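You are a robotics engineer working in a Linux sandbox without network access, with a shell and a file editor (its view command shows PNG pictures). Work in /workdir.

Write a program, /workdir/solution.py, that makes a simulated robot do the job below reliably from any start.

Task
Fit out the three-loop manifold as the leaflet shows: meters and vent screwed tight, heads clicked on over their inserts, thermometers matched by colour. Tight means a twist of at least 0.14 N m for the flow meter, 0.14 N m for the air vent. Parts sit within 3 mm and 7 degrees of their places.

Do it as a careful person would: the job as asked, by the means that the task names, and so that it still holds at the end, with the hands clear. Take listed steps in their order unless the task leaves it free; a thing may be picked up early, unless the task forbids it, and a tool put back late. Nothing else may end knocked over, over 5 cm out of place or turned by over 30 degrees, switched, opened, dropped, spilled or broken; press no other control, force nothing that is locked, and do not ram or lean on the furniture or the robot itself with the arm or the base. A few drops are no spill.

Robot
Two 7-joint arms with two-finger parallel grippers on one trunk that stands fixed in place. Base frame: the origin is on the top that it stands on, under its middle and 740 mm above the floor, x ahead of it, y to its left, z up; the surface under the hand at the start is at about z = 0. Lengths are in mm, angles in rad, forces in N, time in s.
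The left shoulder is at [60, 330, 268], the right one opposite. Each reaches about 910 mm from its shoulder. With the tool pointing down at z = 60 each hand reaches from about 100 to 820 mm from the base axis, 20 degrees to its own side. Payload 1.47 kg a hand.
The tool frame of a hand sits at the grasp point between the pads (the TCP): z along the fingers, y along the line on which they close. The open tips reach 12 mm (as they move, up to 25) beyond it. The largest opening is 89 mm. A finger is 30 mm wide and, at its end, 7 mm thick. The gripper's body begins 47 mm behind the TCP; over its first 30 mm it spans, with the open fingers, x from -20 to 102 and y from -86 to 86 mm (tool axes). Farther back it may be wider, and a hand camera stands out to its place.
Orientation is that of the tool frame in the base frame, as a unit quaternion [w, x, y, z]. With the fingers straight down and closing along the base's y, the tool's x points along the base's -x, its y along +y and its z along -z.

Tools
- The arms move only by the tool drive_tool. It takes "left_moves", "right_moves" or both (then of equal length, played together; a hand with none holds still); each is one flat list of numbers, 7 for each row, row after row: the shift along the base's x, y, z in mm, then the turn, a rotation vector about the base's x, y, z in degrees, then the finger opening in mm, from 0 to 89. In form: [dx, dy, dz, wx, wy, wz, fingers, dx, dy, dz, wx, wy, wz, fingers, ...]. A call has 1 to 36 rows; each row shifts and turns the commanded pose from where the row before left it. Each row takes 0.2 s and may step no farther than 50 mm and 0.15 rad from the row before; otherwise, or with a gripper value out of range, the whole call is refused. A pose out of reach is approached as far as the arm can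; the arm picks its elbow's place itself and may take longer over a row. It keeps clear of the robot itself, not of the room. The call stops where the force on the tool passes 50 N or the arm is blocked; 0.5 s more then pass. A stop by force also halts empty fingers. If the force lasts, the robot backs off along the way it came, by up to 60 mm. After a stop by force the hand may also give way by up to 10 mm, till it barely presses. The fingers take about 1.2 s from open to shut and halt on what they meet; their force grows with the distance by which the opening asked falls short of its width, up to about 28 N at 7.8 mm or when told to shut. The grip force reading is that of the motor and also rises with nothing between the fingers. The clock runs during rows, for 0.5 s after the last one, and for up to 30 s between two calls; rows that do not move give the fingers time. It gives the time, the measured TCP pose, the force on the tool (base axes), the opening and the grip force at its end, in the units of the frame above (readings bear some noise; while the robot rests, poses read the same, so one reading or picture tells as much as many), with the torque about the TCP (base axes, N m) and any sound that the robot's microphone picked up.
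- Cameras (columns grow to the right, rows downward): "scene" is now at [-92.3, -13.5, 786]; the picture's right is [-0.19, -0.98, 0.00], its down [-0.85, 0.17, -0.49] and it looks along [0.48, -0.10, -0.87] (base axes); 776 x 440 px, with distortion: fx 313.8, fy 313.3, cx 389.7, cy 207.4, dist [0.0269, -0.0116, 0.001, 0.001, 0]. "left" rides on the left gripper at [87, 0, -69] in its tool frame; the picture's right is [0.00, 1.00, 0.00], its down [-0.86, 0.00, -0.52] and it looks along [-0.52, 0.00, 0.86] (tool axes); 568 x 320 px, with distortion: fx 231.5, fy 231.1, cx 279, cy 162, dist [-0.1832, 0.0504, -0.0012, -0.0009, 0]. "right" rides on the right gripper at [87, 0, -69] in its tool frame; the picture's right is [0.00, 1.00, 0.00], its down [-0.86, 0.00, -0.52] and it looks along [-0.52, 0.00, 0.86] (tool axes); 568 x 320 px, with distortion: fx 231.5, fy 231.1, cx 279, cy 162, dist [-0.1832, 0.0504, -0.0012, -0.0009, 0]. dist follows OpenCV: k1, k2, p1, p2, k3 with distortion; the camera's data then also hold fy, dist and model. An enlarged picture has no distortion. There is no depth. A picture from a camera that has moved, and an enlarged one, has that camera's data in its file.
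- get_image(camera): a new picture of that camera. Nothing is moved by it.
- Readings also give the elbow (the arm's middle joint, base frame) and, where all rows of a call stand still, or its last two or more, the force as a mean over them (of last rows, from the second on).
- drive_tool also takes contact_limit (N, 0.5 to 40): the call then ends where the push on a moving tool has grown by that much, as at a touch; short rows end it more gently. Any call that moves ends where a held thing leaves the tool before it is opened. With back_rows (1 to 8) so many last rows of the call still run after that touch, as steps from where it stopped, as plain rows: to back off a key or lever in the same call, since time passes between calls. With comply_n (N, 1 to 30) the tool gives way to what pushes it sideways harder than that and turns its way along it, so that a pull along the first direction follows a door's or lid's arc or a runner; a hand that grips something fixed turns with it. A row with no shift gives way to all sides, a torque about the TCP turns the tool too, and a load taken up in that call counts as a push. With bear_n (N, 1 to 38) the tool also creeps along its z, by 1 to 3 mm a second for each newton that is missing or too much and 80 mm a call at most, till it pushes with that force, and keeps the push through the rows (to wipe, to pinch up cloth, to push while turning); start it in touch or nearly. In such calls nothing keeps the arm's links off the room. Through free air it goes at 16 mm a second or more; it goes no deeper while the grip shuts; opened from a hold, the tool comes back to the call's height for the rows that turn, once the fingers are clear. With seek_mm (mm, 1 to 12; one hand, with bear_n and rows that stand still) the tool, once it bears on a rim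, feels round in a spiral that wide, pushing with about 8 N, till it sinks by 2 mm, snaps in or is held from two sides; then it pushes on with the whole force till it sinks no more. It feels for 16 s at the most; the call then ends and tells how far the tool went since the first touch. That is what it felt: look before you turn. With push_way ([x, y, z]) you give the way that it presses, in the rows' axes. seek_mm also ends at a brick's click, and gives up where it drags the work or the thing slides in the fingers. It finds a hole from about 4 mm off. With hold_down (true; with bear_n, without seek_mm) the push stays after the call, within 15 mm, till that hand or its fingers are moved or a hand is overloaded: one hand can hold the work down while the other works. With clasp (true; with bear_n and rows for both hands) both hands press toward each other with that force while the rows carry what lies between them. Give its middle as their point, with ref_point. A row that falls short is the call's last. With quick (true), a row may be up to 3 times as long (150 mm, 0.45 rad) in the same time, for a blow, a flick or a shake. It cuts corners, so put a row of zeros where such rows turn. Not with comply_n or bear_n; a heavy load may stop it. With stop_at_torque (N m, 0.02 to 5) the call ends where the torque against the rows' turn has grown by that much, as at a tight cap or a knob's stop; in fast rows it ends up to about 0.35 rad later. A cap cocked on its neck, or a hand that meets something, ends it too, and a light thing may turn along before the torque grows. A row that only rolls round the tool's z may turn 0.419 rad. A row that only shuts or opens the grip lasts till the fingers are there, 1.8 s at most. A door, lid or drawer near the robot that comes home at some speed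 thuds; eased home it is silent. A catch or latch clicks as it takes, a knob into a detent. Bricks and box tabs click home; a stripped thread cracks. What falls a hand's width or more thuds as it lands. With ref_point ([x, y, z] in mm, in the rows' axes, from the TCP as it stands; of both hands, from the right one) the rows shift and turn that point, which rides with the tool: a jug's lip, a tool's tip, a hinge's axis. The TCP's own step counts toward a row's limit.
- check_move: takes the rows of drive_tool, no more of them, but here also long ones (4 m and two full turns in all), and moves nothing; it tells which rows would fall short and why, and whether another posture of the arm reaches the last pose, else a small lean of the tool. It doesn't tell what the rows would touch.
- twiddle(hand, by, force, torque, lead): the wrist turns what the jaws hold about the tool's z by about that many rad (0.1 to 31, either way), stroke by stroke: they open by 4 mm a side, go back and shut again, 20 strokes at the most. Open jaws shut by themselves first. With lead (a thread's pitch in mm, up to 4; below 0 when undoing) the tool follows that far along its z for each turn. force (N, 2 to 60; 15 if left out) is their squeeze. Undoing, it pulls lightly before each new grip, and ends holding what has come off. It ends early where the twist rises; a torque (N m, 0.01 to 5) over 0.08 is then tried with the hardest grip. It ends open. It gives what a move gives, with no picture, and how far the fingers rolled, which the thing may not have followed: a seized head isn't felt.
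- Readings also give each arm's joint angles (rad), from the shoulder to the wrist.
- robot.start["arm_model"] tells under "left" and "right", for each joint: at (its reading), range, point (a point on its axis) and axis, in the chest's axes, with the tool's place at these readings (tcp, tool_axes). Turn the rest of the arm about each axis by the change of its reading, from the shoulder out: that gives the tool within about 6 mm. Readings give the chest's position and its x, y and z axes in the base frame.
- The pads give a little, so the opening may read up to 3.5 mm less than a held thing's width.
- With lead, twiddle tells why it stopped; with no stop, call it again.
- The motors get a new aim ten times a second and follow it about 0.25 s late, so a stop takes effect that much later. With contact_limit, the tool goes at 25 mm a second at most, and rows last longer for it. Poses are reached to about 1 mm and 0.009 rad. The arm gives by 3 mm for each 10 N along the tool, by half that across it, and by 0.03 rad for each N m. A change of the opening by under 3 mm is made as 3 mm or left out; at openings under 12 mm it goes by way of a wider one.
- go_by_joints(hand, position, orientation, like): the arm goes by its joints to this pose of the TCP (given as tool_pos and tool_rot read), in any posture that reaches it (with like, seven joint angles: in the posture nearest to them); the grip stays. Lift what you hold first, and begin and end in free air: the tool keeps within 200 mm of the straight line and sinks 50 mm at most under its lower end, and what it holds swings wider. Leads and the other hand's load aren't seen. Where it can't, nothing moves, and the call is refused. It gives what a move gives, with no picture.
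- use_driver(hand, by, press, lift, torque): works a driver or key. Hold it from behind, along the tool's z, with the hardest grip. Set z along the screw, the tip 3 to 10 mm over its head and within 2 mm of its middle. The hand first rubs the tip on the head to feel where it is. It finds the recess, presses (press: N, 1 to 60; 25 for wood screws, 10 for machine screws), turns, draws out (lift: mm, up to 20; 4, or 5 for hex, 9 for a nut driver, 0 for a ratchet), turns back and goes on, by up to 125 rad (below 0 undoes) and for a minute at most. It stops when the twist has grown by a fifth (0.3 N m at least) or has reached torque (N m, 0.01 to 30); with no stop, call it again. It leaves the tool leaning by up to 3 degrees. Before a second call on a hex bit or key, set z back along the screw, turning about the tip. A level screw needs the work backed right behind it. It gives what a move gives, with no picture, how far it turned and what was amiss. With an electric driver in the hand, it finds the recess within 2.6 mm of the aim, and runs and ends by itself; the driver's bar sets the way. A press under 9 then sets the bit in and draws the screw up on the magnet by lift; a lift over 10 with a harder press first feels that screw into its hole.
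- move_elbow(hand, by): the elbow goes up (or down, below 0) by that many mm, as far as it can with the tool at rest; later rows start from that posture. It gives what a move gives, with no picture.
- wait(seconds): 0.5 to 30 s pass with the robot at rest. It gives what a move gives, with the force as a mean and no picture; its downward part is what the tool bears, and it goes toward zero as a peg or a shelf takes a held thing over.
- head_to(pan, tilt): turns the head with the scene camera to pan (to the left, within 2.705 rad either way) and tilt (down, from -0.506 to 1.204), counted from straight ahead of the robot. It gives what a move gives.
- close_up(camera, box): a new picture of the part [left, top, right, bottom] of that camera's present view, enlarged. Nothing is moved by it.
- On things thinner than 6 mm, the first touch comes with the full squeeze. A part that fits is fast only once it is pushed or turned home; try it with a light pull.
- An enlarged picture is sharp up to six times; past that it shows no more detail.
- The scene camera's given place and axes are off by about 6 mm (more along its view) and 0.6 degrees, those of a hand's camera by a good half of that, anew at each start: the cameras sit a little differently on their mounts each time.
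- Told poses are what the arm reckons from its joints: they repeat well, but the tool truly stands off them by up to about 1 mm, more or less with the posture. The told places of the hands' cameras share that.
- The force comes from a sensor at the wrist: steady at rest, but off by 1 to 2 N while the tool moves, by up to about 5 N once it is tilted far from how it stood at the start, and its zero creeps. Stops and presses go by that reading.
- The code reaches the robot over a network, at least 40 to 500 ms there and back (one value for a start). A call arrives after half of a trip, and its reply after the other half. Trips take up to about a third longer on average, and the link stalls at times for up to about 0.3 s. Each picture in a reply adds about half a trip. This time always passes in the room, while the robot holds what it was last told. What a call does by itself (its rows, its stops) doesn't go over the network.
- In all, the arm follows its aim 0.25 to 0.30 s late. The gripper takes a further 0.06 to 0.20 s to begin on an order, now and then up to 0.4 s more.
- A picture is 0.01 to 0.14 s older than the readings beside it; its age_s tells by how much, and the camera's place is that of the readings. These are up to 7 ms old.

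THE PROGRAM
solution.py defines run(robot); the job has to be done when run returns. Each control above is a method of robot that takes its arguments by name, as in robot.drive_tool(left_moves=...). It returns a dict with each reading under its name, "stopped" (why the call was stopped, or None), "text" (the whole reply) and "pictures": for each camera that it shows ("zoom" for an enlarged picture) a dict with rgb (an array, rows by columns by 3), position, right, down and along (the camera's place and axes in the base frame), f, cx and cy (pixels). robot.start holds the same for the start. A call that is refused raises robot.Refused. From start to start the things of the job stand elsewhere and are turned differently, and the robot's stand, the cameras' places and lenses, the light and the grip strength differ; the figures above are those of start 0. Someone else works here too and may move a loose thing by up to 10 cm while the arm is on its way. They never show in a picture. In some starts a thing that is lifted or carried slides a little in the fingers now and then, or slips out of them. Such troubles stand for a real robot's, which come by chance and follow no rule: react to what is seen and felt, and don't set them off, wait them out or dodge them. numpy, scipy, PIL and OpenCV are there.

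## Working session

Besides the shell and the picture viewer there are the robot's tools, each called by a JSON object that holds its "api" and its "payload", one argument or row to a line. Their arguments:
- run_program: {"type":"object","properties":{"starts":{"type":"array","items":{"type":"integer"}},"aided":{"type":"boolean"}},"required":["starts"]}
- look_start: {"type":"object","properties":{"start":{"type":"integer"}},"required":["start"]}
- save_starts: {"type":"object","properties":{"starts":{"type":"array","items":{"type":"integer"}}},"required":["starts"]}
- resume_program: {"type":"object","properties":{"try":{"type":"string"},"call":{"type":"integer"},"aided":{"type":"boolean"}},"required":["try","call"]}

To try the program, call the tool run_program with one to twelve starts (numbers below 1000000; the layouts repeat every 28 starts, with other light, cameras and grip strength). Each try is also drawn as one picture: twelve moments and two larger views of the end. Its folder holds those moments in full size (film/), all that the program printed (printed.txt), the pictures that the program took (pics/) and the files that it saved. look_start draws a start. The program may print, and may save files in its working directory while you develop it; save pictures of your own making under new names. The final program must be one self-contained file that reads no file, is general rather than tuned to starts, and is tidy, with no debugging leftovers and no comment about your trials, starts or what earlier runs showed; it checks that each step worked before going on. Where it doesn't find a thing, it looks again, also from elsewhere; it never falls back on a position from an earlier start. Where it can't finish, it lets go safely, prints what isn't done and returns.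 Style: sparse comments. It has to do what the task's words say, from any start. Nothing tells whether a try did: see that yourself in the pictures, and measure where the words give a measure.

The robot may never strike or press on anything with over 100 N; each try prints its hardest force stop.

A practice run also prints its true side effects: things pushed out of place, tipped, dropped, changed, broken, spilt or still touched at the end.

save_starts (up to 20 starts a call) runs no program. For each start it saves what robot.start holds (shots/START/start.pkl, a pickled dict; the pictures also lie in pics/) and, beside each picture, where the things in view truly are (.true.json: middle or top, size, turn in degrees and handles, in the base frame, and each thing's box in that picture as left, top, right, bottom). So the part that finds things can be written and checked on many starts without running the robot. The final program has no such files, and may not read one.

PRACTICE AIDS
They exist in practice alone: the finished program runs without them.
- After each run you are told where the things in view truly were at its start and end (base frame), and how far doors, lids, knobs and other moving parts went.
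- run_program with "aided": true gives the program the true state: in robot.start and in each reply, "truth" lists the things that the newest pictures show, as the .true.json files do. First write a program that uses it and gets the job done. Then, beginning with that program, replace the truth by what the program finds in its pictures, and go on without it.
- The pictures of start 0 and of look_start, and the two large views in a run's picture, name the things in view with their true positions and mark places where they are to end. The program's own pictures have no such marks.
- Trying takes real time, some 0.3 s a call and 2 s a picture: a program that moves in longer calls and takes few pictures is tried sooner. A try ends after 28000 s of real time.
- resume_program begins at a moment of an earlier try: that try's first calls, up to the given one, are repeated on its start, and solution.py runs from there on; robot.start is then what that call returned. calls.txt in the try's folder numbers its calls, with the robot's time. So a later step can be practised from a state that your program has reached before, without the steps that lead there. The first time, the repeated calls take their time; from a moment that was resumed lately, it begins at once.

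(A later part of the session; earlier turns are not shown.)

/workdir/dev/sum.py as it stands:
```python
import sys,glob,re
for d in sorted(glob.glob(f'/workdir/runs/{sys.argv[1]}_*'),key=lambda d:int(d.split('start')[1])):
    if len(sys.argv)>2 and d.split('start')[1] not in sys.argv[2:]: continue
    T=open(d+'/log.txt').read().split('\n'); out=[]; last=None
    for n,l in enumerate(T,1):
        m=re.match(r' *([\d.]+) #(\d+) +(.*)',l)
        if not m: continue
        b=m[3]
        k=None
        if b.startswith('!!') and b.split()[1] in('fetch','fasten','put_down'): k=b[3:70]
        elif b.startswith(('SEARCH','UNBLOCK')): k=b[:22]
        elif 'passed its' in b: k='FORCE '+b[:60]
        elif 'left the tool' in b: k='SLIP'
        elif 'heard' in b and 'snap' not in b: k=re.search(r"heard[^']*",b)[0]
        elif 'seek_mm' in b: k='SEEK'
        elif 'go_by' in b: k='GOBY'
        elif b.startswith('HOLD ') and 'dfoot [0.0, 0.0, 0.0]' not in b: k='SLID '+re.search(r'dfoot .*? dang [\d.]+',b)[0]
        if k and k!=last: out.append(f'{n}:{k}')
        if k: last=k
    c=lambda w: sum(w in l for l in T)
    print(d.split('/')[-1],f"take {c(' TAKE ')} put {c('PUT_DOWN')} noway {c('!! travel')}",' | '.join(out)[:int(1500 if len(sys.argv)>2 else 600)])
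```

{"api": "run_program", "payload": {
  "starts": [2,5,8,9,21,23,3,4,6,7],
  "aided": true
}}

```text
start 2: the program ran to its end; ended at 1962 s after 867 calls; force stops 1, the hardest at 50 N; side effects: none; picture: runs/025_start2/film.png
truly, at the start (base frame, mm): valve insert middle [359.0, 382.0, 15.0], turned 48.0 degrees; valve insert middle [433.0, 382.0, 15.0], turned -176.0 degrees; blue thermometer middle [262.0, 572.0, 20.0], turned -37.0 degrees; red thermometer middle [431.0, 538.0, 18.0], turned 1.0 degrees; actuator head middle [401.0, -252.0, 27.0], turned -116.0 degrees; flow meter middle [61.0, -228.0, 14.0], turned -154.0 degrees; actuator head middle [326.0, -326.0, 27.0], turned -63.0 degrees; flow meter middle [119.0, -113.0, 14.0], turned -118.0 degrees; actuator head middle [185.0, -306.0, 20.0], turned -141.0 degrees; flow meter middle [170.0, -138.0, 14.0], turned 121.0 degrees; air vent middle [399.0, -95.0, 16.0], turned -111.0 degrees; valve holder middle [211.0, 498.0, 12.0], turned -124.0 degrees; manifold leaflet middle [586.0, 254.0, 133.0], turned -96.0 degrees; staple carton middle [570.0, 600.0, 35.0], turned -78.0 degrees; meter holder middle [193.0, -181.0, 12.0], turned -67.0 degrees
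truly, at the end (base frame, mm): valve insert middle [244.0, 105.0, 80.0], turned -30.0 degrees; valve insert middle [244.0, 170.0, 80.0], turned 113.0 degrees; blue thermometer middle [244.0, 242.0, 78.0], turned -161.0 degrees; red thermometer middle [336.0, 242.0, 98.0], turned -168.0 degrees; actuator head middle [244.0, 40.0, 91.0], turned 50.0 degrees; flow meter middle [336.0, 105.0, 115.0], turned 44.0 degrees; actuator head middle [244.0, 170.0, 91.0], turned -130.0 degrees; flow meter middle [336.0, 170.0, 115.0], turned -2.0 degrees; actuator head middle [244.0, 105.0, 91.0], turned -115.0 degrees; flow meter middle [336.0, 40.0, 115.0], turned -40.0 degrees; air vent middle [336.0, -23.0, 114.0], turned -23.0 degrees; valve holder middle [211.0, 498.0, 12.0], turned -124.0 degrees
The manifold is fitted out.
sim 1961 real 2150 cpu 56

start 5: the program ran to its end; ended at 6391 s after 3605 calls; force stops 0; side effects: ufh meter2 on the floor; picture: runs/025_start5/film.png
truly, at the start (base frame, mm): valve insert middle [173.0, 73.0, 15.0], turned 113.0 degrees; valve insert middle [265.0, 62.0, 15.0], turned -110.0 degrees; valve insert middle [324.0, 31.0, 15.0], turned 74.0 degrees; blue thermometer middle [102.0, 31.0, 18.0], turned -9.0 degrees; red thermometer middle [238.0, 231.0, 18.0], turned -20.0 degrees; actuator head middle [297.0, -755.0, 20.0], turned 68.0 degrees; flow meter middle [71.0, -507.0, 14.0], turned 173.0 degrees; actuator head middle [213.0, -730.0, 20.0], turned 142.0 degrees; flow meter middle [197.0, -441.0, 14.0], turned -96.0 degrees; actuator head middle [111.0, -652.0, 20.0], turned -3.0 degrees; flow meter middle [270.0, -628.0, 14.0], turned -86.0 degrees; air vent middle [316.0, -689.0, 16.0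], turned 38.0 degrees; manifold leaflet middle [498.0, -109.0, 133.0], turned -81.0 degrees; staple carton middle [520.0, 250.0, 35.0], turned -78.0 degrees; meter holder middle [270.0, -491.0, 12.0], turned -97.0 degrees; valve holder middle [240.0, 150.0, 12.0], turned -90.0 degrees
truly, at the end (base frame, mm): valve insert middle [173.0, 73.0, 15.0], turned 113.0 degrees; valve insert middle [265.0, 62.0, 15.0], turned -110.0 degrees; valve insert middle [324.0, 31.0, 15.0], turned 74.0 degrees; blue thermometer middle [102.0, 31.0, 18.0], turned -9.0 degrees; red thermometer middle [238.0, 231.0, 18.0], turned -20.0 degrees; actuator head middle [297.0, -755.0, 20.0], turned 68.0 degrees; flow meter middle [286.0, -180.0, 115.0], turned -138.0 degrees; actuator head middle [213.0, -730.0, 20.0], turned 142.0 degrees; flow meter middle [286.0, -245.0, 115.0], turned -49.0 degrees; actuator head middle [111.0, -652.0, 20.0], turned -3.0 degrees; air vent middle [316.0, -689.0, 16.0], turned 38.0 degrees
flow meter: it slipped out of the fingers
flow meter: no flow meter is to be found
flow meter: no flow meter is to be found
flow meter: no flow meter is to be found
flow meter: no flow meter is to be found
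flow meter: no flow meter is to be found
flow meter: no flow meter is to be found
flow meter: no flow meter is to be found
flow meter: no flow meter is to be found
flow meter: no flow meter is to be found
flow meter: no flow meter is to be found
flow meter: no flow meter is to be found
flow meter: no flow meter is to be found
flow meter: no flow meter is to be found
flow meter: no flow meter is to be found
Stopped: a flow meter could not be fitted
Not done: flow meter, air vent, valve insert, valve insert, valve insert, actuator head, actuator head, actuator head, red thermometer, blue thermometer
sim 6390 real 5371 cpu 303

start 8: the program ran to its end; ended at 442 s after 262 calls; force stops 0; side effects: none; picture: runs/025_start8/film.png
truly, at the start (base frame, mm): valve insert middle [172.0, 203.0, 15.0], turned -62.0 degrees; valve insert middle [285.0, 104.0, 11.0], turned 180.0 degrees; valve insert middle [367.0, 116.0, 15.0], turned -145.0 degrees; blue thermometer middle [240.0, 230.0, 22.0], turned -90.0 degrees; red thermometer middle [446.0, 248.0, 18.0], turned 169.0 degrees; actuator head middle [391.0, -572.0, 20.0], turned -62.0 degrees; flow meter middle [167.0, -568.0, 14.0], turned 67.0 degrees; actuator head middle [320.0, -643.0, 20.0], turned -2.0 degrees; flow meter middle [152.0, -391.0, 13.0], turned -94.0 degrees; actuator head middle [122.0, -645.0, 20.0], turned -168.0 degrees; flow meter middle [213.0, -410.0, 13.0], turned -162.0 degrees; air vent middle [360.0, -404.0, 16.0], turned -81.0 degrees; manifold leaflet middle [626.0, -84.0, 133.0], turned -94.0 degrees; valve holder middle [290.0, 200.0, 12.0], turned -90.0 degrees; meter holder middle [203.0, -448.0, 12.0], turned -102.0 degrees
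truly, at the end (base frame, mm): valve insert middle [172.0, 203.0, 15.0], turned -62.0 degrees; valve insert middle [285.0, 104.0, 11.0], turned 180.0 degrees; valve insert middle [367.0, 116.0, 15.0], turned -145.0 degrees; blue thermometer middle [240.0, 230.0, 22.0], turned -90.0 degrees; red thermometer middle [446.0, 248.0, 18.0], turned 169.0 degrees; actuator head middle [391.0, -572.0, 20.0], turned -62.0 degrees; flow meter middle [336.0, -130.0, 115.0], turned 8.0 degrees; actuator head middle [320.0, -643.0, 20.0], turned -2.0 degrees; flow meter middle [152.0, -391.0, 13.0], turned -94.0 degrees; actuator head middle [122.0, -645.0, 20.0], turned -168.0 degrees; flow meter middle [213.0, -410.0, 13.0], turned -162.0 degrees; air vent middle [360.0, -404.0, 16.0], turned -81.0 degrees
flow meter: the right arm cannot come down at [ 169. -381.   38.]
flow meter: it cannot be gripped
flow meter: the right arm cannot come down at [ 169. -381.   38.]
flow meter: it cannot be gripped
flow meter: the right arm cannot come down at [ 169. -381.   38.]
flow meter: it cannot be gripped
flow meter: the right arm cannot come down at [ 169. -381.   38.]
flow meter: it cannot be gripped
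flow meter: the right arm cannot come down at [ 169. -381.   38.]
flow meter: it cannot be gripped
flow meter: the right arm cannot come down at [ 169. -382.   38.]
flow meter: it cannot be gripped
flow meter: the right arm cannot come down at [ 169. -381.   38.]
flow meter: it cannot be gripped
Stopped: a flow meter could not be fitted
Not done: flow meter, flow meter, air vent, valve insert, valve insert, valve insert, actuator head, actuator head, actuator head, red thermometer, blue thermometer
sim 442 real 462 cpu 39

start 9: the program ran to its end; ended at 837 s after 380 calls; force stops 0; side effects: none; picture: runs/025_start9/film.png
truly, at the start (base frame, mm): valve insert middle [155.0, 151.0, 15.0], turned -95.0 degrees; valve insert middle [359.0, 48.0, 12.0], turned -34.0 degrees; valve insert middle [488.0, 92.0, 15.0], turned 69.0 degrees; blue thermometer middle [247.0, 198.0, 20.0], turned 88.0 degrees; red thermometer middle [425.0, 265.0, 18.0], turned -138.0 degrees; actuator head middle [382.0, -563.0, 27.0], turned -122.0 degrees; flow meter middle [208.0, -420.0, 14.0], turned 146.0 degrees; actuator head middle [284.0, -630.0, 20.0], turned 154.0 degrees; flow meter middle [293.0, -438.0, 13.0], turned -93.0 degrees; actuator head middle [161.0, -572.0, 20.0], turned 62.0 degrees; flow meter middle [338.0, -495.0, 45.0], turned -90.0 degrees; air vent middle [285.0, -273.0, 30.0], turned 143.0 degrees; manifold leaflet middle [600.0, -202.0, 133.0], turned -93.0 degrees; valve holder middle [359.0, 136.0, 12.0], turned -96.0 degrees
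truly, at the end (base frame, mm): valve insert middle [155.0, 151.0, 15.0], turned -95.0 degrees; valve insert middle [359.0, 48.0, 12.0], turned -34.0 degrees; valve insert middle [488.0, 92.0, 15.0], turned 69.0 degrees; blue thermometer middle [247.0, 198.0, 20.0], turned 88.0 degrees; red thermometer middle [425.0, 265.0, 18.0], turned -138.0 degrees; actuator head middle [382.0, -563.0, 27.0], turned -122.0 degrees; flow meter middle [336.0, -130.0, 115.0], turned 31.0 degrees; actuator head middle [284.0, -630.0, 20.0], turned 154.0 degrees; flow meter middle [336.0, -195.0, 115.0], turned -1.0 degrees; actuator head middle [161.0, -572.0, 20.0], turned 62.0 degrees; flow meter middle [336.0, -260.0, 115.0], turned -179.0 degrees; air vent middle [289.0, -243.0, 28.0], turned 150.0 degrees
air vent: the left hand was stopped on its way up
air vent: it cannot be gripped
air vent: it cannot be gripped
air vent: it cannot be gripped
air vent: it cannot be gripped
air vent: it cannot be gripped
air vent: it cannot be gripped
air vent: it cannot be gripped
air vent: it cannot be gripped
air vent: it cannot be gripped
air vent: it cannot be gripped
air vent: it cannot be gripped
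air vent: it cannot be gripped
air vent: it cannot be gripped
Stopped: a air vent could not be fitted
Not done: air vent, valve insert, valve insert, valve insert, actuator head, actuator head, actuator head, red thermometer, blue thermometer
sim 837 real 910 cpu 99

start 21: the program ran to its end; ended at 1708 s after 787 calls; force stops 0; side effects: none; picture: runs/025_start21/film.png
truly, at the start (base frame, mm): valve insert middle [159.0, 156.0, 15.0], turned 2.0 degrees; valve insert middle [314.0, 156.0, 27.0], turned -100.0 degrees; valve insert middle [438.0, 163.0, 11.0], turned -99.0 degrees; blue thermometer middle [34.0, 157.0, 18.0], turned -139.0 degrees; red thermometer middle [251.0, 337.0, 18.0], turned -155.0 degrees; actuator head middle [411.0, -590.0, 27.0], turned -101.0 degrees; flow meter middle [184.0, -435.0, 13.0], turned 0.0 degrees; actuator head middle [305.0, -563.0, 27.0], turned -85.0 degrees; flow meter middle [233.0, -445.0, 13.0], turned 144.0 degrees; actuator head middle [177.0, -612.0, 20.0], turned -55.0 degrees; flow meter middle [321.0, -392.0, 17.0], turned -122.0 degrees; air vent middle [393.0, -424.0, 16.0], turned -145.0 degrees; manifold leaflet middle [595.0, -47.0, 133.0], turned -75.0 degrees; valve holder middle [321.0, 191.0, 12.0], turned -100.0 degrees
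truly, at the end (base frame, mm): valve insert middle [244.0, -260.0, 80.0], turned -166.0 degrees; valve insert middle [244.0, -194.0, 80.0], turned -139.0 degrees; blue thermometer middle [244.0, -58.0, 78.0], turned -89.0 degrees; red thermometer middle [336.0, -58.0, 98.0], turned -110.0 degrees; actuator head middle [244.0, -195.0, 91.0], turned -36.0 degrees; flow meter middle [336.0, -130.0, 115.0], turned -39.0 degrees; actuator head middle [244.0, -260.0, 91.0], turned -52.0 degrees; flow meter middle [336.0, -195.0, 115.0], turned -10.0 degrees; actuator head middle [244.0, -130.0, 91.0], turned -75.0 degrees; flow meter middle [336.0, -260.0, 115.0], turned -11.0 degrees; air vent middle [336.0, -323.0, 114.0], turned 3.0 degrees
The manifold is fitted out.
sim 1708 real 1779 cpu 56

start 23: the program ran to its end; ended at 1973 s after 879 calls; force stops 0; side effects: none; picture: runs/025_start23/film.png
truly, at the start (base frame, mm): valve insert middle [259.0, 413.0, 15.0], turned -17.0 degrees; valve insert middle [304.0, 428.0, 15.0], turned 89.0 degrees; valve insert middle [404.0, 503.0, 15.0], turned 66.0 degrees; blue thermometer middle [263.0, 590.0, 20.0], turned -3.0 degrees; red thermometer middle [385.0, 632.0, 18.0], turned -92.0 degrees; actuator head middle [322.0, -262.0, 27.0], turned -96.0 degrees; flow meter middle [140.0, -237.0, 14.0], turned -168.0 degrees; actuator head middle [341.0, -356.0, 20.0], turned 23.0 degrees; flow meter middle [239.0, -189.0, 14.0], turned 82.0 degrees; actuator head middle [248.0, -362.0, 20.0], turned -109.0 degrees; flow meter middle [314.0, -99.0, 14.0], turned 85.0 degrees; air vent middle [382.0, -88.0, 29.0], turned 125.0 degrees; meter holder middle [280.0, -147.0, 12.0], turned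 -86.0 degrees; manifold leaflet middle [606.0, 173.0, 133.0], turned -81.0 degrees; valve holder middle [290.0, 500.0, 12.0], turned -90.0 degrees
truly, at the end (base frame, mm): valve insert middle [244.0, 40.0, 80.0], turned 74.0 degrees; valve insert middle [244.0, 105.0, 80.0], turned -21.0 degrees; valve insert middle [244.0, 170.0, 80.0], turned 23.0 degrees; blue thermometer middle [244.0, 242.0, 78.0], turned -123.0 degrees; red thermometer middle [336.0, 242.0, 98.0], turned -97.0 degrees; actuator head middle [244.0, 171.0, 92.0], turned -158.0 degrees; flow meter middle [336.0, 40.0, 115.0], turned -36.0 degrees; actuator head middle [244.0, 40.0, 91.0], turned 179.0 degrees; flow meter middle [336.0, 105.0, 115.0], turned -42.0 degrees; actuator head middle [244.0, 106.0, 92.0], turned -104.0 degrees; flow meter middle [336.0, 170.0, 115.0], turned -25.0 degrees; air vent middle [336.0, -23.0, 114.0], turned -48.0 degrees
flow meter: the right arm cannot come down at [ 139. -240.   35.]
valve insert: the fingers shut to 0 mm, not on the part as planned
The manifold is fitted out.
sim 1973 real 2095 cpu 61

start 3: the program ran to its end; ended at 2247 s after 948 calls; force stops 0; side effects: none; picture: runs/025_start3/film.png
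truly, at the start (base frame, mm): valve insert middle [67.0, 96.0, 12.0], turned -33.0 degrees; valve insert middle [178.0, 77.0, 27.0], turned -95.0 degrees; valve insert middle [305.0, 42.0, 15.0], turned -59.0 degrees; blue thermometer middle [311.0, 230.0, 18.0], turned 151.0 degrees; red thermometer middle [305.0, 162.0, 20.0], turned 86.0 degrees; actuator head middle [364.0, -688.0, 20.0], turned 85.0 degrees; flow meter middle [132.0, -529.0, 13.0], turned 126.0 degrees; actuator head middle [188.0, -632.0, 20.0], turned 175.0 degrees; flow meter middle [226.0, -501.0, 14.0], turned 82.0 degrees; actuator head middle [289.0, -661.0, 20.0], turned 70.0 degrees; flow meter middle [323.0, -589.0, 14.0], turned 85.0 degrees; air vent middle [337.0, -489.0, 16.0], turned -173.0 degrees; manifold leaflet middle [500.0, -147.0, 133.0], turned -86.0 degrees; meter holder middle [260.0, -545.0, 12.0], turned -90.0 degrees; valve holder middle [181.0, 113.0, 12.0], turned -95.0 degrees
truly, at the end (base frame, mm): valve insert middle [194.0, -179.0, 81.0], turned 16.0 degrees; blue thermometer middle [194.0, -108.0, 78.0], turned -84.0 degrees; red thermometer middle [286.0, -108.0, 98.0], turned -78.0 degrees; actuator head middle [194.0, -310.0, 91.0], turned 16.0 degrees; flow meter middle [286.0, -310.0, 115.0], turned -28.0 degrees; actuator head middle [194.0, -180.0, 91.0], turned 120.0 degrees; flow meter middle [286.0, -245.0, 115.0], turned 20.0 degrees; actuator head middle [194.0, -245.0, 91.0], turned -18.0 degrees; flow meter middle [286.0, -180.0, 115.0], turned 99.0 degrees; air vent middle [286.0, -373.0, 114.0], turned 93.0 degrees
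valve insert: the fingers shut to 0 mm, not on the part as planned
actuator head: it cannot be brought to its place as it is held
actuator head: it does not go into the port
The manifold is fitted out.
sim 2246 real 2371 cpu 71

start 4: the program ran to its end; ended at 2164 s after 1140 calls; force stops 0; side effects: none; picture: runs/025_start4/film.png
truly, at the start (base frame, mm): valve insert middle [201.0, 109.0, 15.0], turned 114.0 degrees; valve insert middle [275.0, 76.0, 15.0], turned 158.0 degrees; valve insert middle [331.0, 113.0, 15.0], turned -123.0 degrees; blue thermometer middle [163.0, 170.0, 18.0], turned 116.0 degrees; red thermometer middle [328.0, 246.0, 22.0], turned -94.0 degrees; actuator head middle [364.0, -649.0, 20.0], turned 158.0 degrees; flow meter middle [205.0, -545.0, 14.0], turned -93.0 degrees; actuator head middle [335.0, -563.0, 27.0], turned -88.0 degrees; flow meter middle [265.0, -415.0, 14.0], turned -17.0 degrees; actuator head middle [122.0, -523.0, 20.0], turned -13.0 degrees; flow meter middle [328.0, -451.0, 14.0], turned -104.0 degrees; air vent middle [396.0, -424.0, 16.0], turned 88.0 degrees; manifold leaflet middle [543.0, -95.0, 133.0], turned -101.0 degrees
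truly, at the end (base frame, mm): valve insert middle [244.0, -130.0, 80.0], turned 46.0 degrees; valve insert middle [244.0, -260.0, 80.0], turned 158.0 degrees; valve insert middle [244.0, -195.0, 81.0], turned 131.0 degrees; blue thermometer middle [244.0, -58.0, 78.0], turned -136.0 degrees; red thermometer middle [336.0, -58.0, 98.0], turned -155.0 degrees; actuator head middle [244.0, -195.0, 91.0], turned 97.0 degrees; flow meter middle [336.0, -195.0, 115.0], turned -31.0 degrees; actuator head middle [244.0, -130.0, 91.0], turned -114.0 degrees; flow meter middle [336.0, -130.0, 115.0], turned 24.0 degrees; actuator head middle [244.0, -260.0, 91.0], turned 172.0 degrees; flow meter middle [336.0, -260.0, 115.0], turned -45.0 degrees; air vent middle [336.0, -323.0, 114.0], turned 106.0 degrees
actuator head: the right hand was stopped on its way up
actuator head: it slipped out of the fingers
actuator head: no actuator head is to be found
The manifold is fitted out.
sim 2164 real 2282 cpu 73

start 6: the program ran to its end; ended at 3741 s after 2278 calls; force stops 0; side effects: ufh insert1 on the floor; picture: runs/025_start6/film.png
truly, at the start (base frame, mm): valve insert middle [122.0, 150.0, 15.0], turned -89.0 degrees; valve insert middle [208.0, 8.0, 15.0], turned 83.0 degrees; valve insert middle [345.0, 109.0, 15.0], turned -84.0 degrees; blue thermometer middle [190.0, 180.0, 22.0], turned -90.0 degrees; red thermometer middle [270.0, 180.0, 22.0], turned -90.0 degrees; actuator head middle [367.0, -657.0, 20.0], turned 88.0 degrees; flow meter middle [116.0, -476.0, 14.0], turned 0.0 degrees; actuator head middle [274.0, -668.0, 27.0], turned -72.0 degrees; flow meter middle [241.0, -489.0, 14.0], turned -98.0 degrees; actuator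 head middle [65.0, -640.0, 20.0], turned -149.0 degrees; flow meter middle [285.0, -483.0, 14.0], turned -178.0 degrees; air vent middle [358.0, -502.0, 16.0], turned 95.0 degrees; meter holder middle [260.0, -545.0, 12.0], turned -90.0 degrees; manifold leaflet middle [530.0, -205.0, 133.0], turned -109.0 degrees; valve holder middle [240.0, 150.0, 12.0], turned -90.0 degrees
truly, at the end (base frame, mm): valve insert middle [194.0, -180.0, 80.0], turned -55.0 degrees; valve insert middle [379.0, 2496.0, -728.0], turned -9.0 degrees; valve insert middle [194.0, -245.0, 80.0], turned -28.0 degrees; blue thermometer middle [190.0, 180.0, 22.0], turned -90.0 degrees; red thermometer middle [270.0, 180.0, 22.0], turned -90.0 degrees; actuator head middle [367.0, -657.0, 20.0], turned 88.0 degrees; flow meter middle [286.0, -180.0, 115.0], turned 117.0 degrees; actuator head middle [274.0, -668.0, 27.0], turned -72.0 degrees; flow meter middle [286.0, -245.0, 115.0], turned -90.0 degrees; actuator head middle [65.0, -640.0, 20.0], turned -149.0 degrees; flow meter middle [286.0, -310.0, 115.0], turned 15.0 degrees; air vent middle [286.0, -373.0, 114.0], turned -31.0 degrees
valve insert: the fingers shut to 0 mm, not on the part as planned
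valve insert: no valve insert is to be found
valve insert: no valve insert is to be found
valve insert: no valve insert is to be found
valve insert: no valve insert is to be found
valve insert: no valve insert is to be found
valve insert: no valve insert is to be found
valve insert: no valve insert is to be found
valve insert: no valve insert is to be found
valve insert: no valve insert is to be found
valve insert: no valve insert is to be found
valve insert: no valve insert is to be found
valve insert: no valve insert is to be found
valve insert: no valve insert is to be found
Stopped: a valve insert could not be fitted
Not done: valve insert, actuator head, actuator head, actuator head, red thermometer, blue thermometer
sim 3741 real 3363 cpu 184

start 7: the program ran to its end; ended at 1886 s after 831 calls; force stops 0; side effects: none; picture: runs/025_start7/film.png
truly, at the start (base frame, mm): valve insert middle [126.0, 98.0, 12.0], turned -119.0 degrees; valve insert middle [226.0, 46.0, 15.0], turned -104.0 degrees; valve insert middle [282.0, 24.0, 15.0], turned 86.0 degrees; blue thermometer middle [62.0, 180.0, 18.0], turned 85.0 degrees; red thermometer middle [271.0, 251.0, 18.0], turned 58.0 degrees; actuator head middle [340.0, -635.0, 27.0], turned -90.0 degrees; flow meter middle [88.0, -590.0, 14.0], turned 121.0 degrees; actuator head middle [202.0, -627.0, 20.0], turned -150.0 degrees; flow meter middle [228.0, -545.0, 45.0], turned -90.0 degrees; actuator head middle [-2.0, -581.0, 20.0], turned -6.0 degrees; flow meter middle [272.0, -483.0, 14.0], turned 61.0 degrees; air vent middle [334.0, -593.0, 16.0], turned -170.0 degrees; manifold leaflet middle [536.0, -211.0, 133.0], turned -104.0 degrees; valve holder middle [240.0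, 150.0, 12.0], turned -90.0 degrees; meter holder middle [260.0, -545.0, 12.0], turned -90.0 degrees; staple carton middle [520.0, 250.0, 35.0], turned -78.0 degrees
truly, at the end (base frame, mm): valve insert middle [195.0, -245.0, 80.0], turned 2.0 degrees; blue thermometer middle [194.0, -108.0, 78.0], turned 169.0 degrees; red thermometer middle [286.0, -108.0, 98.0], turned -2.0 degrees; actuator head middle [195.0, -245.0, 92.0], turned -129.0 degrees; flow meter middle [286.0, -180.0, 115.0], turned 148.0 degrees; actuator head middle [195.0, -310.0, 91.0], turned -15.0 degrees; flow meter middle [286.0, -310.0, 115.0], turned -14.0 degrees; actuator head middle [194.0, -180.0, 91.0], turned 119.0 degrees; flow meter middle [286.0, -245.0, 115.0], turned -46.0 degrees; air vent middle [286.0, -373.0, 114.0], turned -80.0 degrees
The manifold is fitted out.
sim 1885 real 2026 cpu 62
```

```bash
cd /workdir && wc -l src/* && python3 dev/sum.py 025 | head -200
```

```text
   257 src/1_base.py
    75 src/2_kit.py
   207 src/3_view.py
   129 src/4_body.py
   297 src/5_motion.py
   106 src/6_scene.py
   213 src/7_find.py
   235 src/8_plan.py
   233 src/9_bench.py
   312 src/9_job.py
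  2064 total
025_start2 take 15 put 3 noway 0 64:SLID dfoot [-1.2, -0.9, 0.5] dang 2.0 | 140:SLID dfoot [1.5, 0.3, 0.3] dang 0.2 | 338:SLIP | 406:SLID dfoot [2.3, -1.7, -0.2] dang 1.1 | 415:SEEK | 447:SLID dfoot [0.0, 2.3, 0.9] dang 2.5 | 579:SLID dfoot [1.1, -1.7, 1.2] dang 1.6 | 595:FORCE drive r [-0.2, -0.5, -2.0, 0.0, 0.0, 0.0]  -> [247.2, 43.6,  | 636:SEEK
025_start3 take 18 put 6 noway 8 343:fetch the fingers shut to 0 mm, not on the part as planned | 412:SLID dfoot [-2.1, -2.5, -0.2] dang 1.4 | 421:SEEK | 460:SLID dfoot [3.4, -0.2, -4.2] dang 4.2 | 511:SLID dfoot [0.9, -0.9, 1.3] dang 1.4 | 571:fetch it cannot be brought to its place as it is held | 591:put_down it cannot be brought to its place as it is held | 627:SEEK | 635:fetch it does not go into the port | 664:SLID dfoot [1.2, -1.5, 0.3] dang 2.5 | 715:SLID dfoot [0.7, -0.1, -1.8] dang 0.0 | 773:SLID dfoot [0.3, -2.1, 0.3] dang 2.1 | 807:SLID dfoot [-1.0, -2.6, -0.5] dang 2.5 | 811:SLID dfoot [-1.8, -0.8, 1.0] dang 2.9 
025_start4 take 17 put 3 noway 4 66:SLID dfoot [-0.8, -1.6, -0.6] dang 3.0 | 219:SLID dfoot [0.9, -1.2, -0.2] dang 0.3 | 374:SEEK | 450:SLIP | 452:fetch the right hand was stopped on its way up | 454:SLIP | 478:fetch it slipped out of the fingers | 584:SEARCH actuator head | 717:fetch no actuator head is to be found | 724:SEARCH actuator head | 783:SLID dfoot [3.9, -1.0, -3.0] dang 1.2 | 838:SEEK
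025_start5 take 5 put 2 noway 6 66:SLIP | 70:fetch it slipped out of the fingers | 225:SEARCH flow meter | 327:fetch no flow meter is to be found | 330:SEARCH flow meter | 443:fetch no flow meter is to be found | 446:SEARCH flow meter | 561:fetch no flow meter is to be found | 564:SEARCH flow meter | 813:fetch no flow meter is to be found | 816:SEARCH flow meter | 912:fetch no flow meter is to be found | 915:SEARCH flow meter | 1019:fetch no flow meter is to be found | 1022:SEARCH flow meter | 1131:fetch no flow meter is to be found | 1134:SEARCH flow meter | 1240:fetch no flow meter is to be found | 1243:SEARCH flow meter |
025_start6 take 11 put 4 noway 1 91:SLID dfoot [0.2, -1.5, 0.3] dang 2.5 | 95:SLID dfoot [0.8, -2.2, -0.2] dang 1.7 | 222:SLID dfoot [0.1, -1.4, 0.9] dang 0.6 | 302:SLID dfoot [-1.7, 2.1, 0.2] dang 1.5 | 395:fetch the fingers shut to 0 mm, not on the part as planned | 480:heard: thud | 487:SEARCH valve insert | 583:fetch no valve insert is to be found | 586:SEARCH valve insert | 674:fetch no valve insert is to be found | 677:SEARCH valve insert | 780:fetch no valve insert is to be found | 783:SEARCH valve insert | 868:fetch no valve insert is to be found | 871:SEARCH valve insert | 961:fetch no valve insert is to be found | 9
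025_start7 take 14 put 2 noway 0 322:SLID dfoot [-0.6, 1.2, 0.9] dang 0.2 | 464:SLID dfoot [0.9, 0.1, -1.3] dang 1.4 | 468:SLID dfoot [1.1, -2.2, 0.5] dang 2.2 | 473:SEEK | 511:SLID dfoot [0.6, -2.0, 0.4] dang 2.2 | 563:SLID dfoot [0.6, 0.3, -1.4] dang 0.0 | 567:SLID dfoot [2.2, -0.7, 1.1] dang 0.1 | 654:SLID dfoot [-1.3, 1.3, 0.9] dang 1.8 | 663:SEEK
025_start8 take 8 put 0 noway 0 66:SLID dfoot [-1.8, -0.6, 0.4] dang 0.8 | 110:fetch the right arm cannot come down at [ 169. -381.   38.] | 121:UNBLOCK  | 123:fetch it cannot be gripped | 140:fetch the right arm cannot come down at [ 169. -381.   38.] | 151:UNBLOCK  | 153:fetch it cannot be gripped | 170:fetch the right arm cannot come down at [ 169. -381.   38.] | 181:UNBLOCK  | 183:fetch it cannot be gripped | 200:fetch the right arm cannot come down at [ 169. -381.   38.] | 211:UNBLOCK  | 213:fetch it cannot be gripped | 230:fetch the right arm cannot come down at [ 169. -381.   38.] | 241:UNBLOCK  | 243:fetch it cannot 
025_start9 take 5 put 4 noway 0 65:SLID dfoot [-0.4, -1.3, 1.2] dang 3.4 | 144:SLID dfoot [1.4, -0.3, -0.6] dang 0.6 | 194:SLID dfoot [1.9, -0.3, 0.2] dang 1.6 | 222:SEARCH air vent | 253:fetch the left hand was stopped on its way up | 257:put_down the left hand was stopped on its way up | 276:UNBLOCK  | 278:fetch it cannot be gripped | 287:UNBLOCK  | 289:fetch it cannot be gripped | 298:UNBLOCK  | 300:fetch it cannot be gripped | 309:UNBLOCK  | 311:fetch it cannot be gripped | 320:UNBLOCK  | 322:fetch it cannot be gripped | 331:UNBLOCK  | 333:fetch it cannot be gripped | 342:UNBLOCK  | 344:fetch it cannot be gripped | 353:U
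025_start21 take 14 put 2 noway 0 66:SLID dfoot [-3.6, -0.0, -2.1] dang 1.5 | 75:SEEK | 171:SLID dfoot [0.6, -0.9, 1.7] dang 1.0 | 338:GOBY | 498:SLID dfoot [2.5, -1.3, 0.7] dang 2.8
025_start23 take 16 put 2 noway 0 54:fetch the right arm cannot come down at [ 139. -240.   35.] | 182:SLID dfoot [2.5, -1.2, 2.9] dang 5.7 | 191:SEEK | 289:SLID dfoot [-2.1, 0.7, 1.9] dang 2.2 | 294:SEEK | 383:fetch the fingers shut to 0 mm, not on the part as planned | 453:SLID dfoot [-0.5, 0.0, -3.7] dang 4.1 | 462:SEEK | 501:SLID dfoot [0.6, 2.6, 0.4] dang 2.1 | 653:SEEK
```

```bash
cd /workdir && cat src/9_job.py
```

```text
# ---------------------------------------------------------------- the job

TWIST, LEAD = 0.28, 1.5     # N m to which threads are tightened, mm per turn
APPROACH = 26               # height over a mouth at which a held part is measured for the last time
DETOUR = 2.5                # cost of putting a part down and taking it anew


def fit_hold(hold, view, p, R):
    """The hold as a view from the hand at this pose shows it; the part may have slid between the pads."""
    foot, axes = hold.part_at(p, R)
    pivot = p + 12 * R[:, 2]

    def pose_of(x):
        twist = turn(R[:, 1] * x[3])
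        return pivot + R @ x[:3] + twist @ (foot - pivot), twist @ axes

    best = fit_edges(hold.kind.body, [view], pose_of, np.zeros(4), vec(1.2, 0.3, 1.2, 0.02), (2.5, 1.2))
    if best.support < 0.75:
        sag = unit(-R[2] * (1, 0, 1))
        starts = [vec(*sag * slide, angle) for slide, angle in grid((0, 6), (-0.2, 0, 0.2))]
        fits = [fit_edges(hold.kind.body, [view], pose_of, x, vec(4, 0.3, 4, 0.15), (4, 2, 1.2)) for x in starts]
        best = max([best] + fits, key=lambda fit: fit.support + 0.08 * (fit is best))
    seen, axes = pose_of(best.x)
    if best.support < 0.3 or (norm(seen - foot) < 1.5 and abs(best.x[3]) < 0.045):
        return hold
    return replace(hold, p=(p - seen) @ axes, R=axes.T @ R)


def line_up(arm, hold, foot):
    """The tool pose at which a part, held like this, stands upright with its foot at a point."""
    p, R = arm.pose
    R = between(hold.part_at(p, R)[1][:, 2], Z) @ R
    return foot + R @ hold.R.T @ hold.p, R


class Fitter:
    """Brings the parts to their ports one by one and fastens them."""

    def __init__(self, robot):
        self.bench = Bench(robot)

    def fit_out(self):
        self.bench.take_stock()
        for port in self.bench.ports:
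            self.complete(port)

    def complete(self, port):
        for attempt in range(14):
            try:
                if port.part is None:
                    self.fetch(port, attempt)
                if port.part:
                    return self.fasten(port)
            except Trouble as trouble:
                print(f"{port.kind.name}: {trouble}")
                self.recover()
        raise Trouble(f"a {port.kind.name} could not be fitted")

    def recover(self):
        """Leaves both hands empty and in free air."""
        for arm in self.bench.arms:
            for _ in range(3):
                with suppress(Trouble):
                    if self.still_holds(arm):
                        self.put_down(arm)
            with suppress(Trouble):
                if arm.hold:
                    self.lower(arm, arm.pose[0] * (1, 1, 0))
                arm.withdraw()
            arm.above = None

    # ------------------------------------------------------------ taking

    def fetch(self, port, attempt):
        """Brings a part nearer to its port: into it if it can be gripped for that, else to a better place."""
        bench = self.bench
        part = bench.locate(port.kind)
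        goals = port_goals(port.foot(port.kind.entry))
        direct = self.plan(part, side_holds(part.kind), lambda arm: goals)
        aside = self.plan_aside(part) if direct.cost > DETOUR + 1 else direct
        part.failures += 1
        if direct.arm and direct.cost <= aside.cost + DETOUR + attempt:
            self.take(part, direct)
            self.set_in(direct.arm, port, direct.setting)
        elif aside.arm:
            self.take(part, aside)
            self.put_down(aside.arm, aside.setting)
        else:
            self.unblock(part)

    def plan(self, part, holds, goals_for):
        """The best grasp of either arm; after failures other ones get their chance."""
        bench, jitter = self.bench, 0.5 * min(part.failures, 3)
        grasps = [Planner(arm, bench.obstacles(but=part), goals_for(arm)).grasp(part, holds, bench.dice, jitter)
                  for arm in bench.arms_for(part.middle)]
        return min(grasps, key=lambda grasp: grasp.cost, default=Grasp(np.inf))

    def resting_goals(self, arm, part, uprights):
        """Poses on the table in which an arm may leave a part, handy for the arms that get to its port."""
        bench = self.bench
        mouth = next(port.mouth for port in bench.ports if port.kind is part.kind and not port.is_done)
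        takers = [other for other in bench.arms_for(mouth) if norm((mouth - other.other.shoulder)[:2]) > 230]
        return table_goals(part.kind, bench.free_spots(arm, part), uprights, takers)

    def plan_aside(self, part):
        return self.plan(part, side_holds(part.kind) + pinches(part.kind),
                         lambda arm: self.resting_goals(arm, part, [part.axis[2] > 0.75]))

    def unblock(self, part):
        raise Trouble("it cannot be gripped")

    def take(self, part, grasp):
        bench, arm, hold, stand = self.bench, grasp.arm, grasp.hold, grasp.stand
        arm.hover(stand)
        arm.grip(grasp.opening)
        shapes = bench.obstacles(but=part)
        seen = refine(part, [arm.view(part.middle, 55)], shapes)
        shift = (seen.middle - part.middle) @ stand.R[:, 1]
        if (seen.score < 0.25 and part.failures < 3) or abs(shift) > 4:
            raise Trouble("it is no longer where it was")
        target = stand.p + stand.R[:, 1] * shift * (seen.score > 0.4) * 0.7
        arm.glide(target + stand.rise * way_up(stand.R), stand.R)
        if arm.glide(target, step=3, contact_limit=4) and norm(arm.pose[0] - target) > 2.5:
            raise Trouble("the fingers met something on their way down")
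        gap = arm.grip(0)
        if not (hold.width - 4 < gap < hold.width + 2 if hold.is_firm else gap > 8):
            arm.grip(max(grasp.opening, gap + 4))
            raise Trouble(f"the fingers shut to {gap:.0f} mm, not on the part as planned")
        p, R = arm.pose
        miss = (p - stand.p) @ R * (1, 0, 1)
        arm.hold = replace(hold, p=hold.p + hold.R @ miss)
        bench.parts.remove(part)
        if distance(bench.holders, part.p + 3 * part.axis, 1) > 0:
            way = way_out(shapes, part, p, R, hold.width)
            if way.any():
                arm.glide(p + way + 3 * Z, step=3, contact_limit=6)
        arm.withdraw()

    # ------------------------------------------------------------ carrying and putting

    def still_holds(self, arm):
        if arm.hold and arm.gap < arm.hold.width - 4:
            self.bench.link.call("wait", seconds=1)
            if arm.gap < 2.5:
                self.bench.last_seen[arm.hold.kind] = arm.pose[0]
                arm.hold = None
            else:
                arm.hold = replace(arm.hold, width=arm.gap, is_firm=False)
        return arm.hold is not None

    def measure_hold(self, arm):
        """Checks how the part sits in the fingers; tells how far its foot has strayed from what was thought."""
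        if not self.still_holds(arm):
            raise Trouble("it slipped out of the fingers")
        before = self.held_part(arm)
        if arm.hold.is_firm:
            arm.hold = fit_hold(arm.hold, arm.view(before.middle, 45), *arm.pose)
        return norm(self.held_part(arm).p - before.p)

    def held_part(self, arm):
        foot, axes = arm.hold.part_at(*arm.pose)
        return Part(arm.hold.kind, foot, axes[:, 2], CREDIBLE + 0.2)

    def carry(self, arm, goals, stand):
        """Brings the held part over the stand, or else over the best of the goals that the arm gets to."""
        for _ in range(4):
            stand = stand or Planner(arm, self.bench.obstacles(), goals).setting(arm.hold)
            if stand.p is None:
                break
            with suppress(Trouble):
                arm.hover(stand)
                return stand
            self.measure_hold(arm)
            stand = None
        raise Trouble("it cannot be brought to its place as it is held")

    def let_go(self, arm):
        arm.hold = None
        arm.grip(min(arm.gap + RELEASE, WIDEST))

    def lower(self, arm, target):
        """Lowers the held part until it bears on something, and leaves it there."""
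        arm.above = arm.above or arm.pose[0][2]
        arm.glide(target, step=2, contact_limit=3)
        if self.still_holds(arm):
            self.bench.parts.append(self.held_part(arm))
            self.let_go(arm)
        arm.withdraw()

    def put_down(self, arm, stand=None):
        arm.withdraw()
        if self.measure_hold(arm) > 4:
            stand = None
        stand = self.carry(arm, self.resting_goals(arm, self.held_part(arm), [False, True]), stand)
        arm.glide(stand.p + 22 * way_up(stand.R), stand.R, step=10, contact_limit=5)
        self.lower(arm, stand.p - 20 * way_up(stand.R))

    def set_in(self, arm, port, stand):
        """Puts the held part into the mouth of its port and lets go."""
        kind, goals = port.kind, port_goals(port.foot(port.kind.entry))
        self.carry(arm, goals, stand if self.measure_hold(arm) < 4 else None)
        for _ in range(4):
            if not arm.hold.is_firm:
                break
            stopped = arm.glide(*line_up(arm, arm.hold, port.foot(-APPROACH)), step=10, contact_limit=5)
            if self.measure_hold(arm) > 4:
                self.carry(arm, goals, None)
            elif not stopped and self.enter(arm, port):
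                if kind is INSERT:
                    arm.press(22, self.held_part(arm).p[2] - port.foot(kind.seat + 1)[2])
                port.fill(kind.entry)
                self.let_go(arm)
                return arm.withdraw()
        raise Trouble("it does not go into the port")

    def enter(self, arm, port):
        """Lowers the held part into the mouth, feeling round for it if need be; tells whether it is in."""
        def is_in():
            return arm.gap < 2.5 or port.mouth[2] - self.held_part(arm).p[2] > port.kind.caught

        arm.glide(*line_up(arm, arm.hold, port.foot(4 - APPROACH)), step=3)
        arm.glide(arm.pose[0] - (APPROACH + port.kind.entry) * Z, step=1.8, contact_limit=3)
        arm.push(9, 7)
        if not is_in():
            arm.drive(arm.rows_to(arm.pose[0]) * 4, seek_mm=5, bear_n=6, push_way=[0, 0, -1])
        return is_in()

    # ------------------------------------------------------------ fastening

    def come_over(self, port):
        """Brings a hand over the part in a port; gives its arm and the way in which it is to touch the part."""
        bench, kind = self.bench, port.kind
        goals = port_goals(port.foot(kind.seat))
        ways = [(top_hold(kind), touches(kind)[0])] if kind in (METER, VENT) else [(t, t) for t in touches(kind)]
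        for _ in range(4):
            planners = [Planner(arm, bench.obstacles(but=port.part), goals) for arm in bench.arms_for(port.mouth)]
            choices = [(planner.setting(hold), planner.arm, touch) for planner in planners for hold, touch in ways]
            stand, arm, touch = min(choices, key=lambda way: way[0].cost + 0.7 * way[1].is_parked + way[2].cost)
            if stand.p is None:
                break
            with suppress(Trouble):
                arm.hover(stand)
                arm.grip(touch.width)
                return arm, touch
        raise Trouble("no hand gets over its port")

    def feel(self, arm, port, touch):
        """Sets the finger tips on the part in a port; tells how far it stands above its seat."""
        seated, R = line_up(arm, touch, port.foot(port.kind.seat))
        above = seated + (port.kind.seat + 10) * Z
        if arm.pose[0][2] < above[2] - 3:
            arm.glide(vec(*arm.pose[0][:2], above[2]), step=8)
        arm.glide(above, R, step=12, contact_limit=4)
        arm.grip(touch.width)
        arm.glide(seated - 6 * Z, step=1.5, contact_limit=2.5)
        excess = arm.pose[0][2] - seated[2]
        if excess < -4:
            port.part = None
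            self.bench.last_seen[port.kind] = port.mouth
            raise Trouble("it is not in its port")
        port.fill(port.kind.seat - excess)
        return excess

    def screw(self, arm, port):
        """Turns the part in a port until it is tight."""
        hold = top_hold(port.kind)
        arm.glide(arm.pose[0] + 7 * Z)
        arm.grip(hold.width + 13)
        target = port.part.p + hold.p
        if arm.glide(target, step=3, contact_limit=4) and norm(arm.pose[0] - target) > 2.5:
            raise Trouble("the fingers do not get round it")
        for _ in range(4):
            reply = self.bench.link.call("twiddle", hand=arm.hand, by=25, force=15, torque=TWIST, lead=LEAD)
            arm.opening = arm.gap
            if "rose to the torque" in reply["text"]:
                return
        raise Trouble("it does not get tight")

    def fasten(self, port):
        """Screws or presses the part in a port home, and feels that it is."""
        arm, touch = self.come_over(port)
        excess = self.feel(arm, port, touch)
        if port.kind in (METER, VENT):
            self.screw(arm, port)
            excess = self.feel(arm, port, touch)
        else:
            is_fast = port.kind is not HEAD
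            for force in (34, 43) if port.kind in (INSERT, HEAD) else (6, 12):
                if excess > 1.2 or not is_fast:
                    is_fast |= arm.press(force, excess + 3)
                    excess = self.feel(arm, port, touch)
        arm.withdraw()
        if excess > 2:
            raise Trouble(f"it stands {excess:.0f} mm above its seat")
        port.is_done = True


def run(robot):
    fitter = Fitter(robot)
    try:
        fitter.fit_out()
    except Trouble as trouble:
        print(f"Stopped: {trouble}")
        fitter.recover()
    for arm in fitter.bench.arms:
        with suppress(Trouble):
            arm.park()
    missing = [kind.name for k, (kind, _) in enumerate(PORTS)
               if not fitter.bench.ports or not fitter.bench.ports[k].is_done]
    print("Not done: " + ", ".join(missing) if missing else "The manifold is fitted out.")
```

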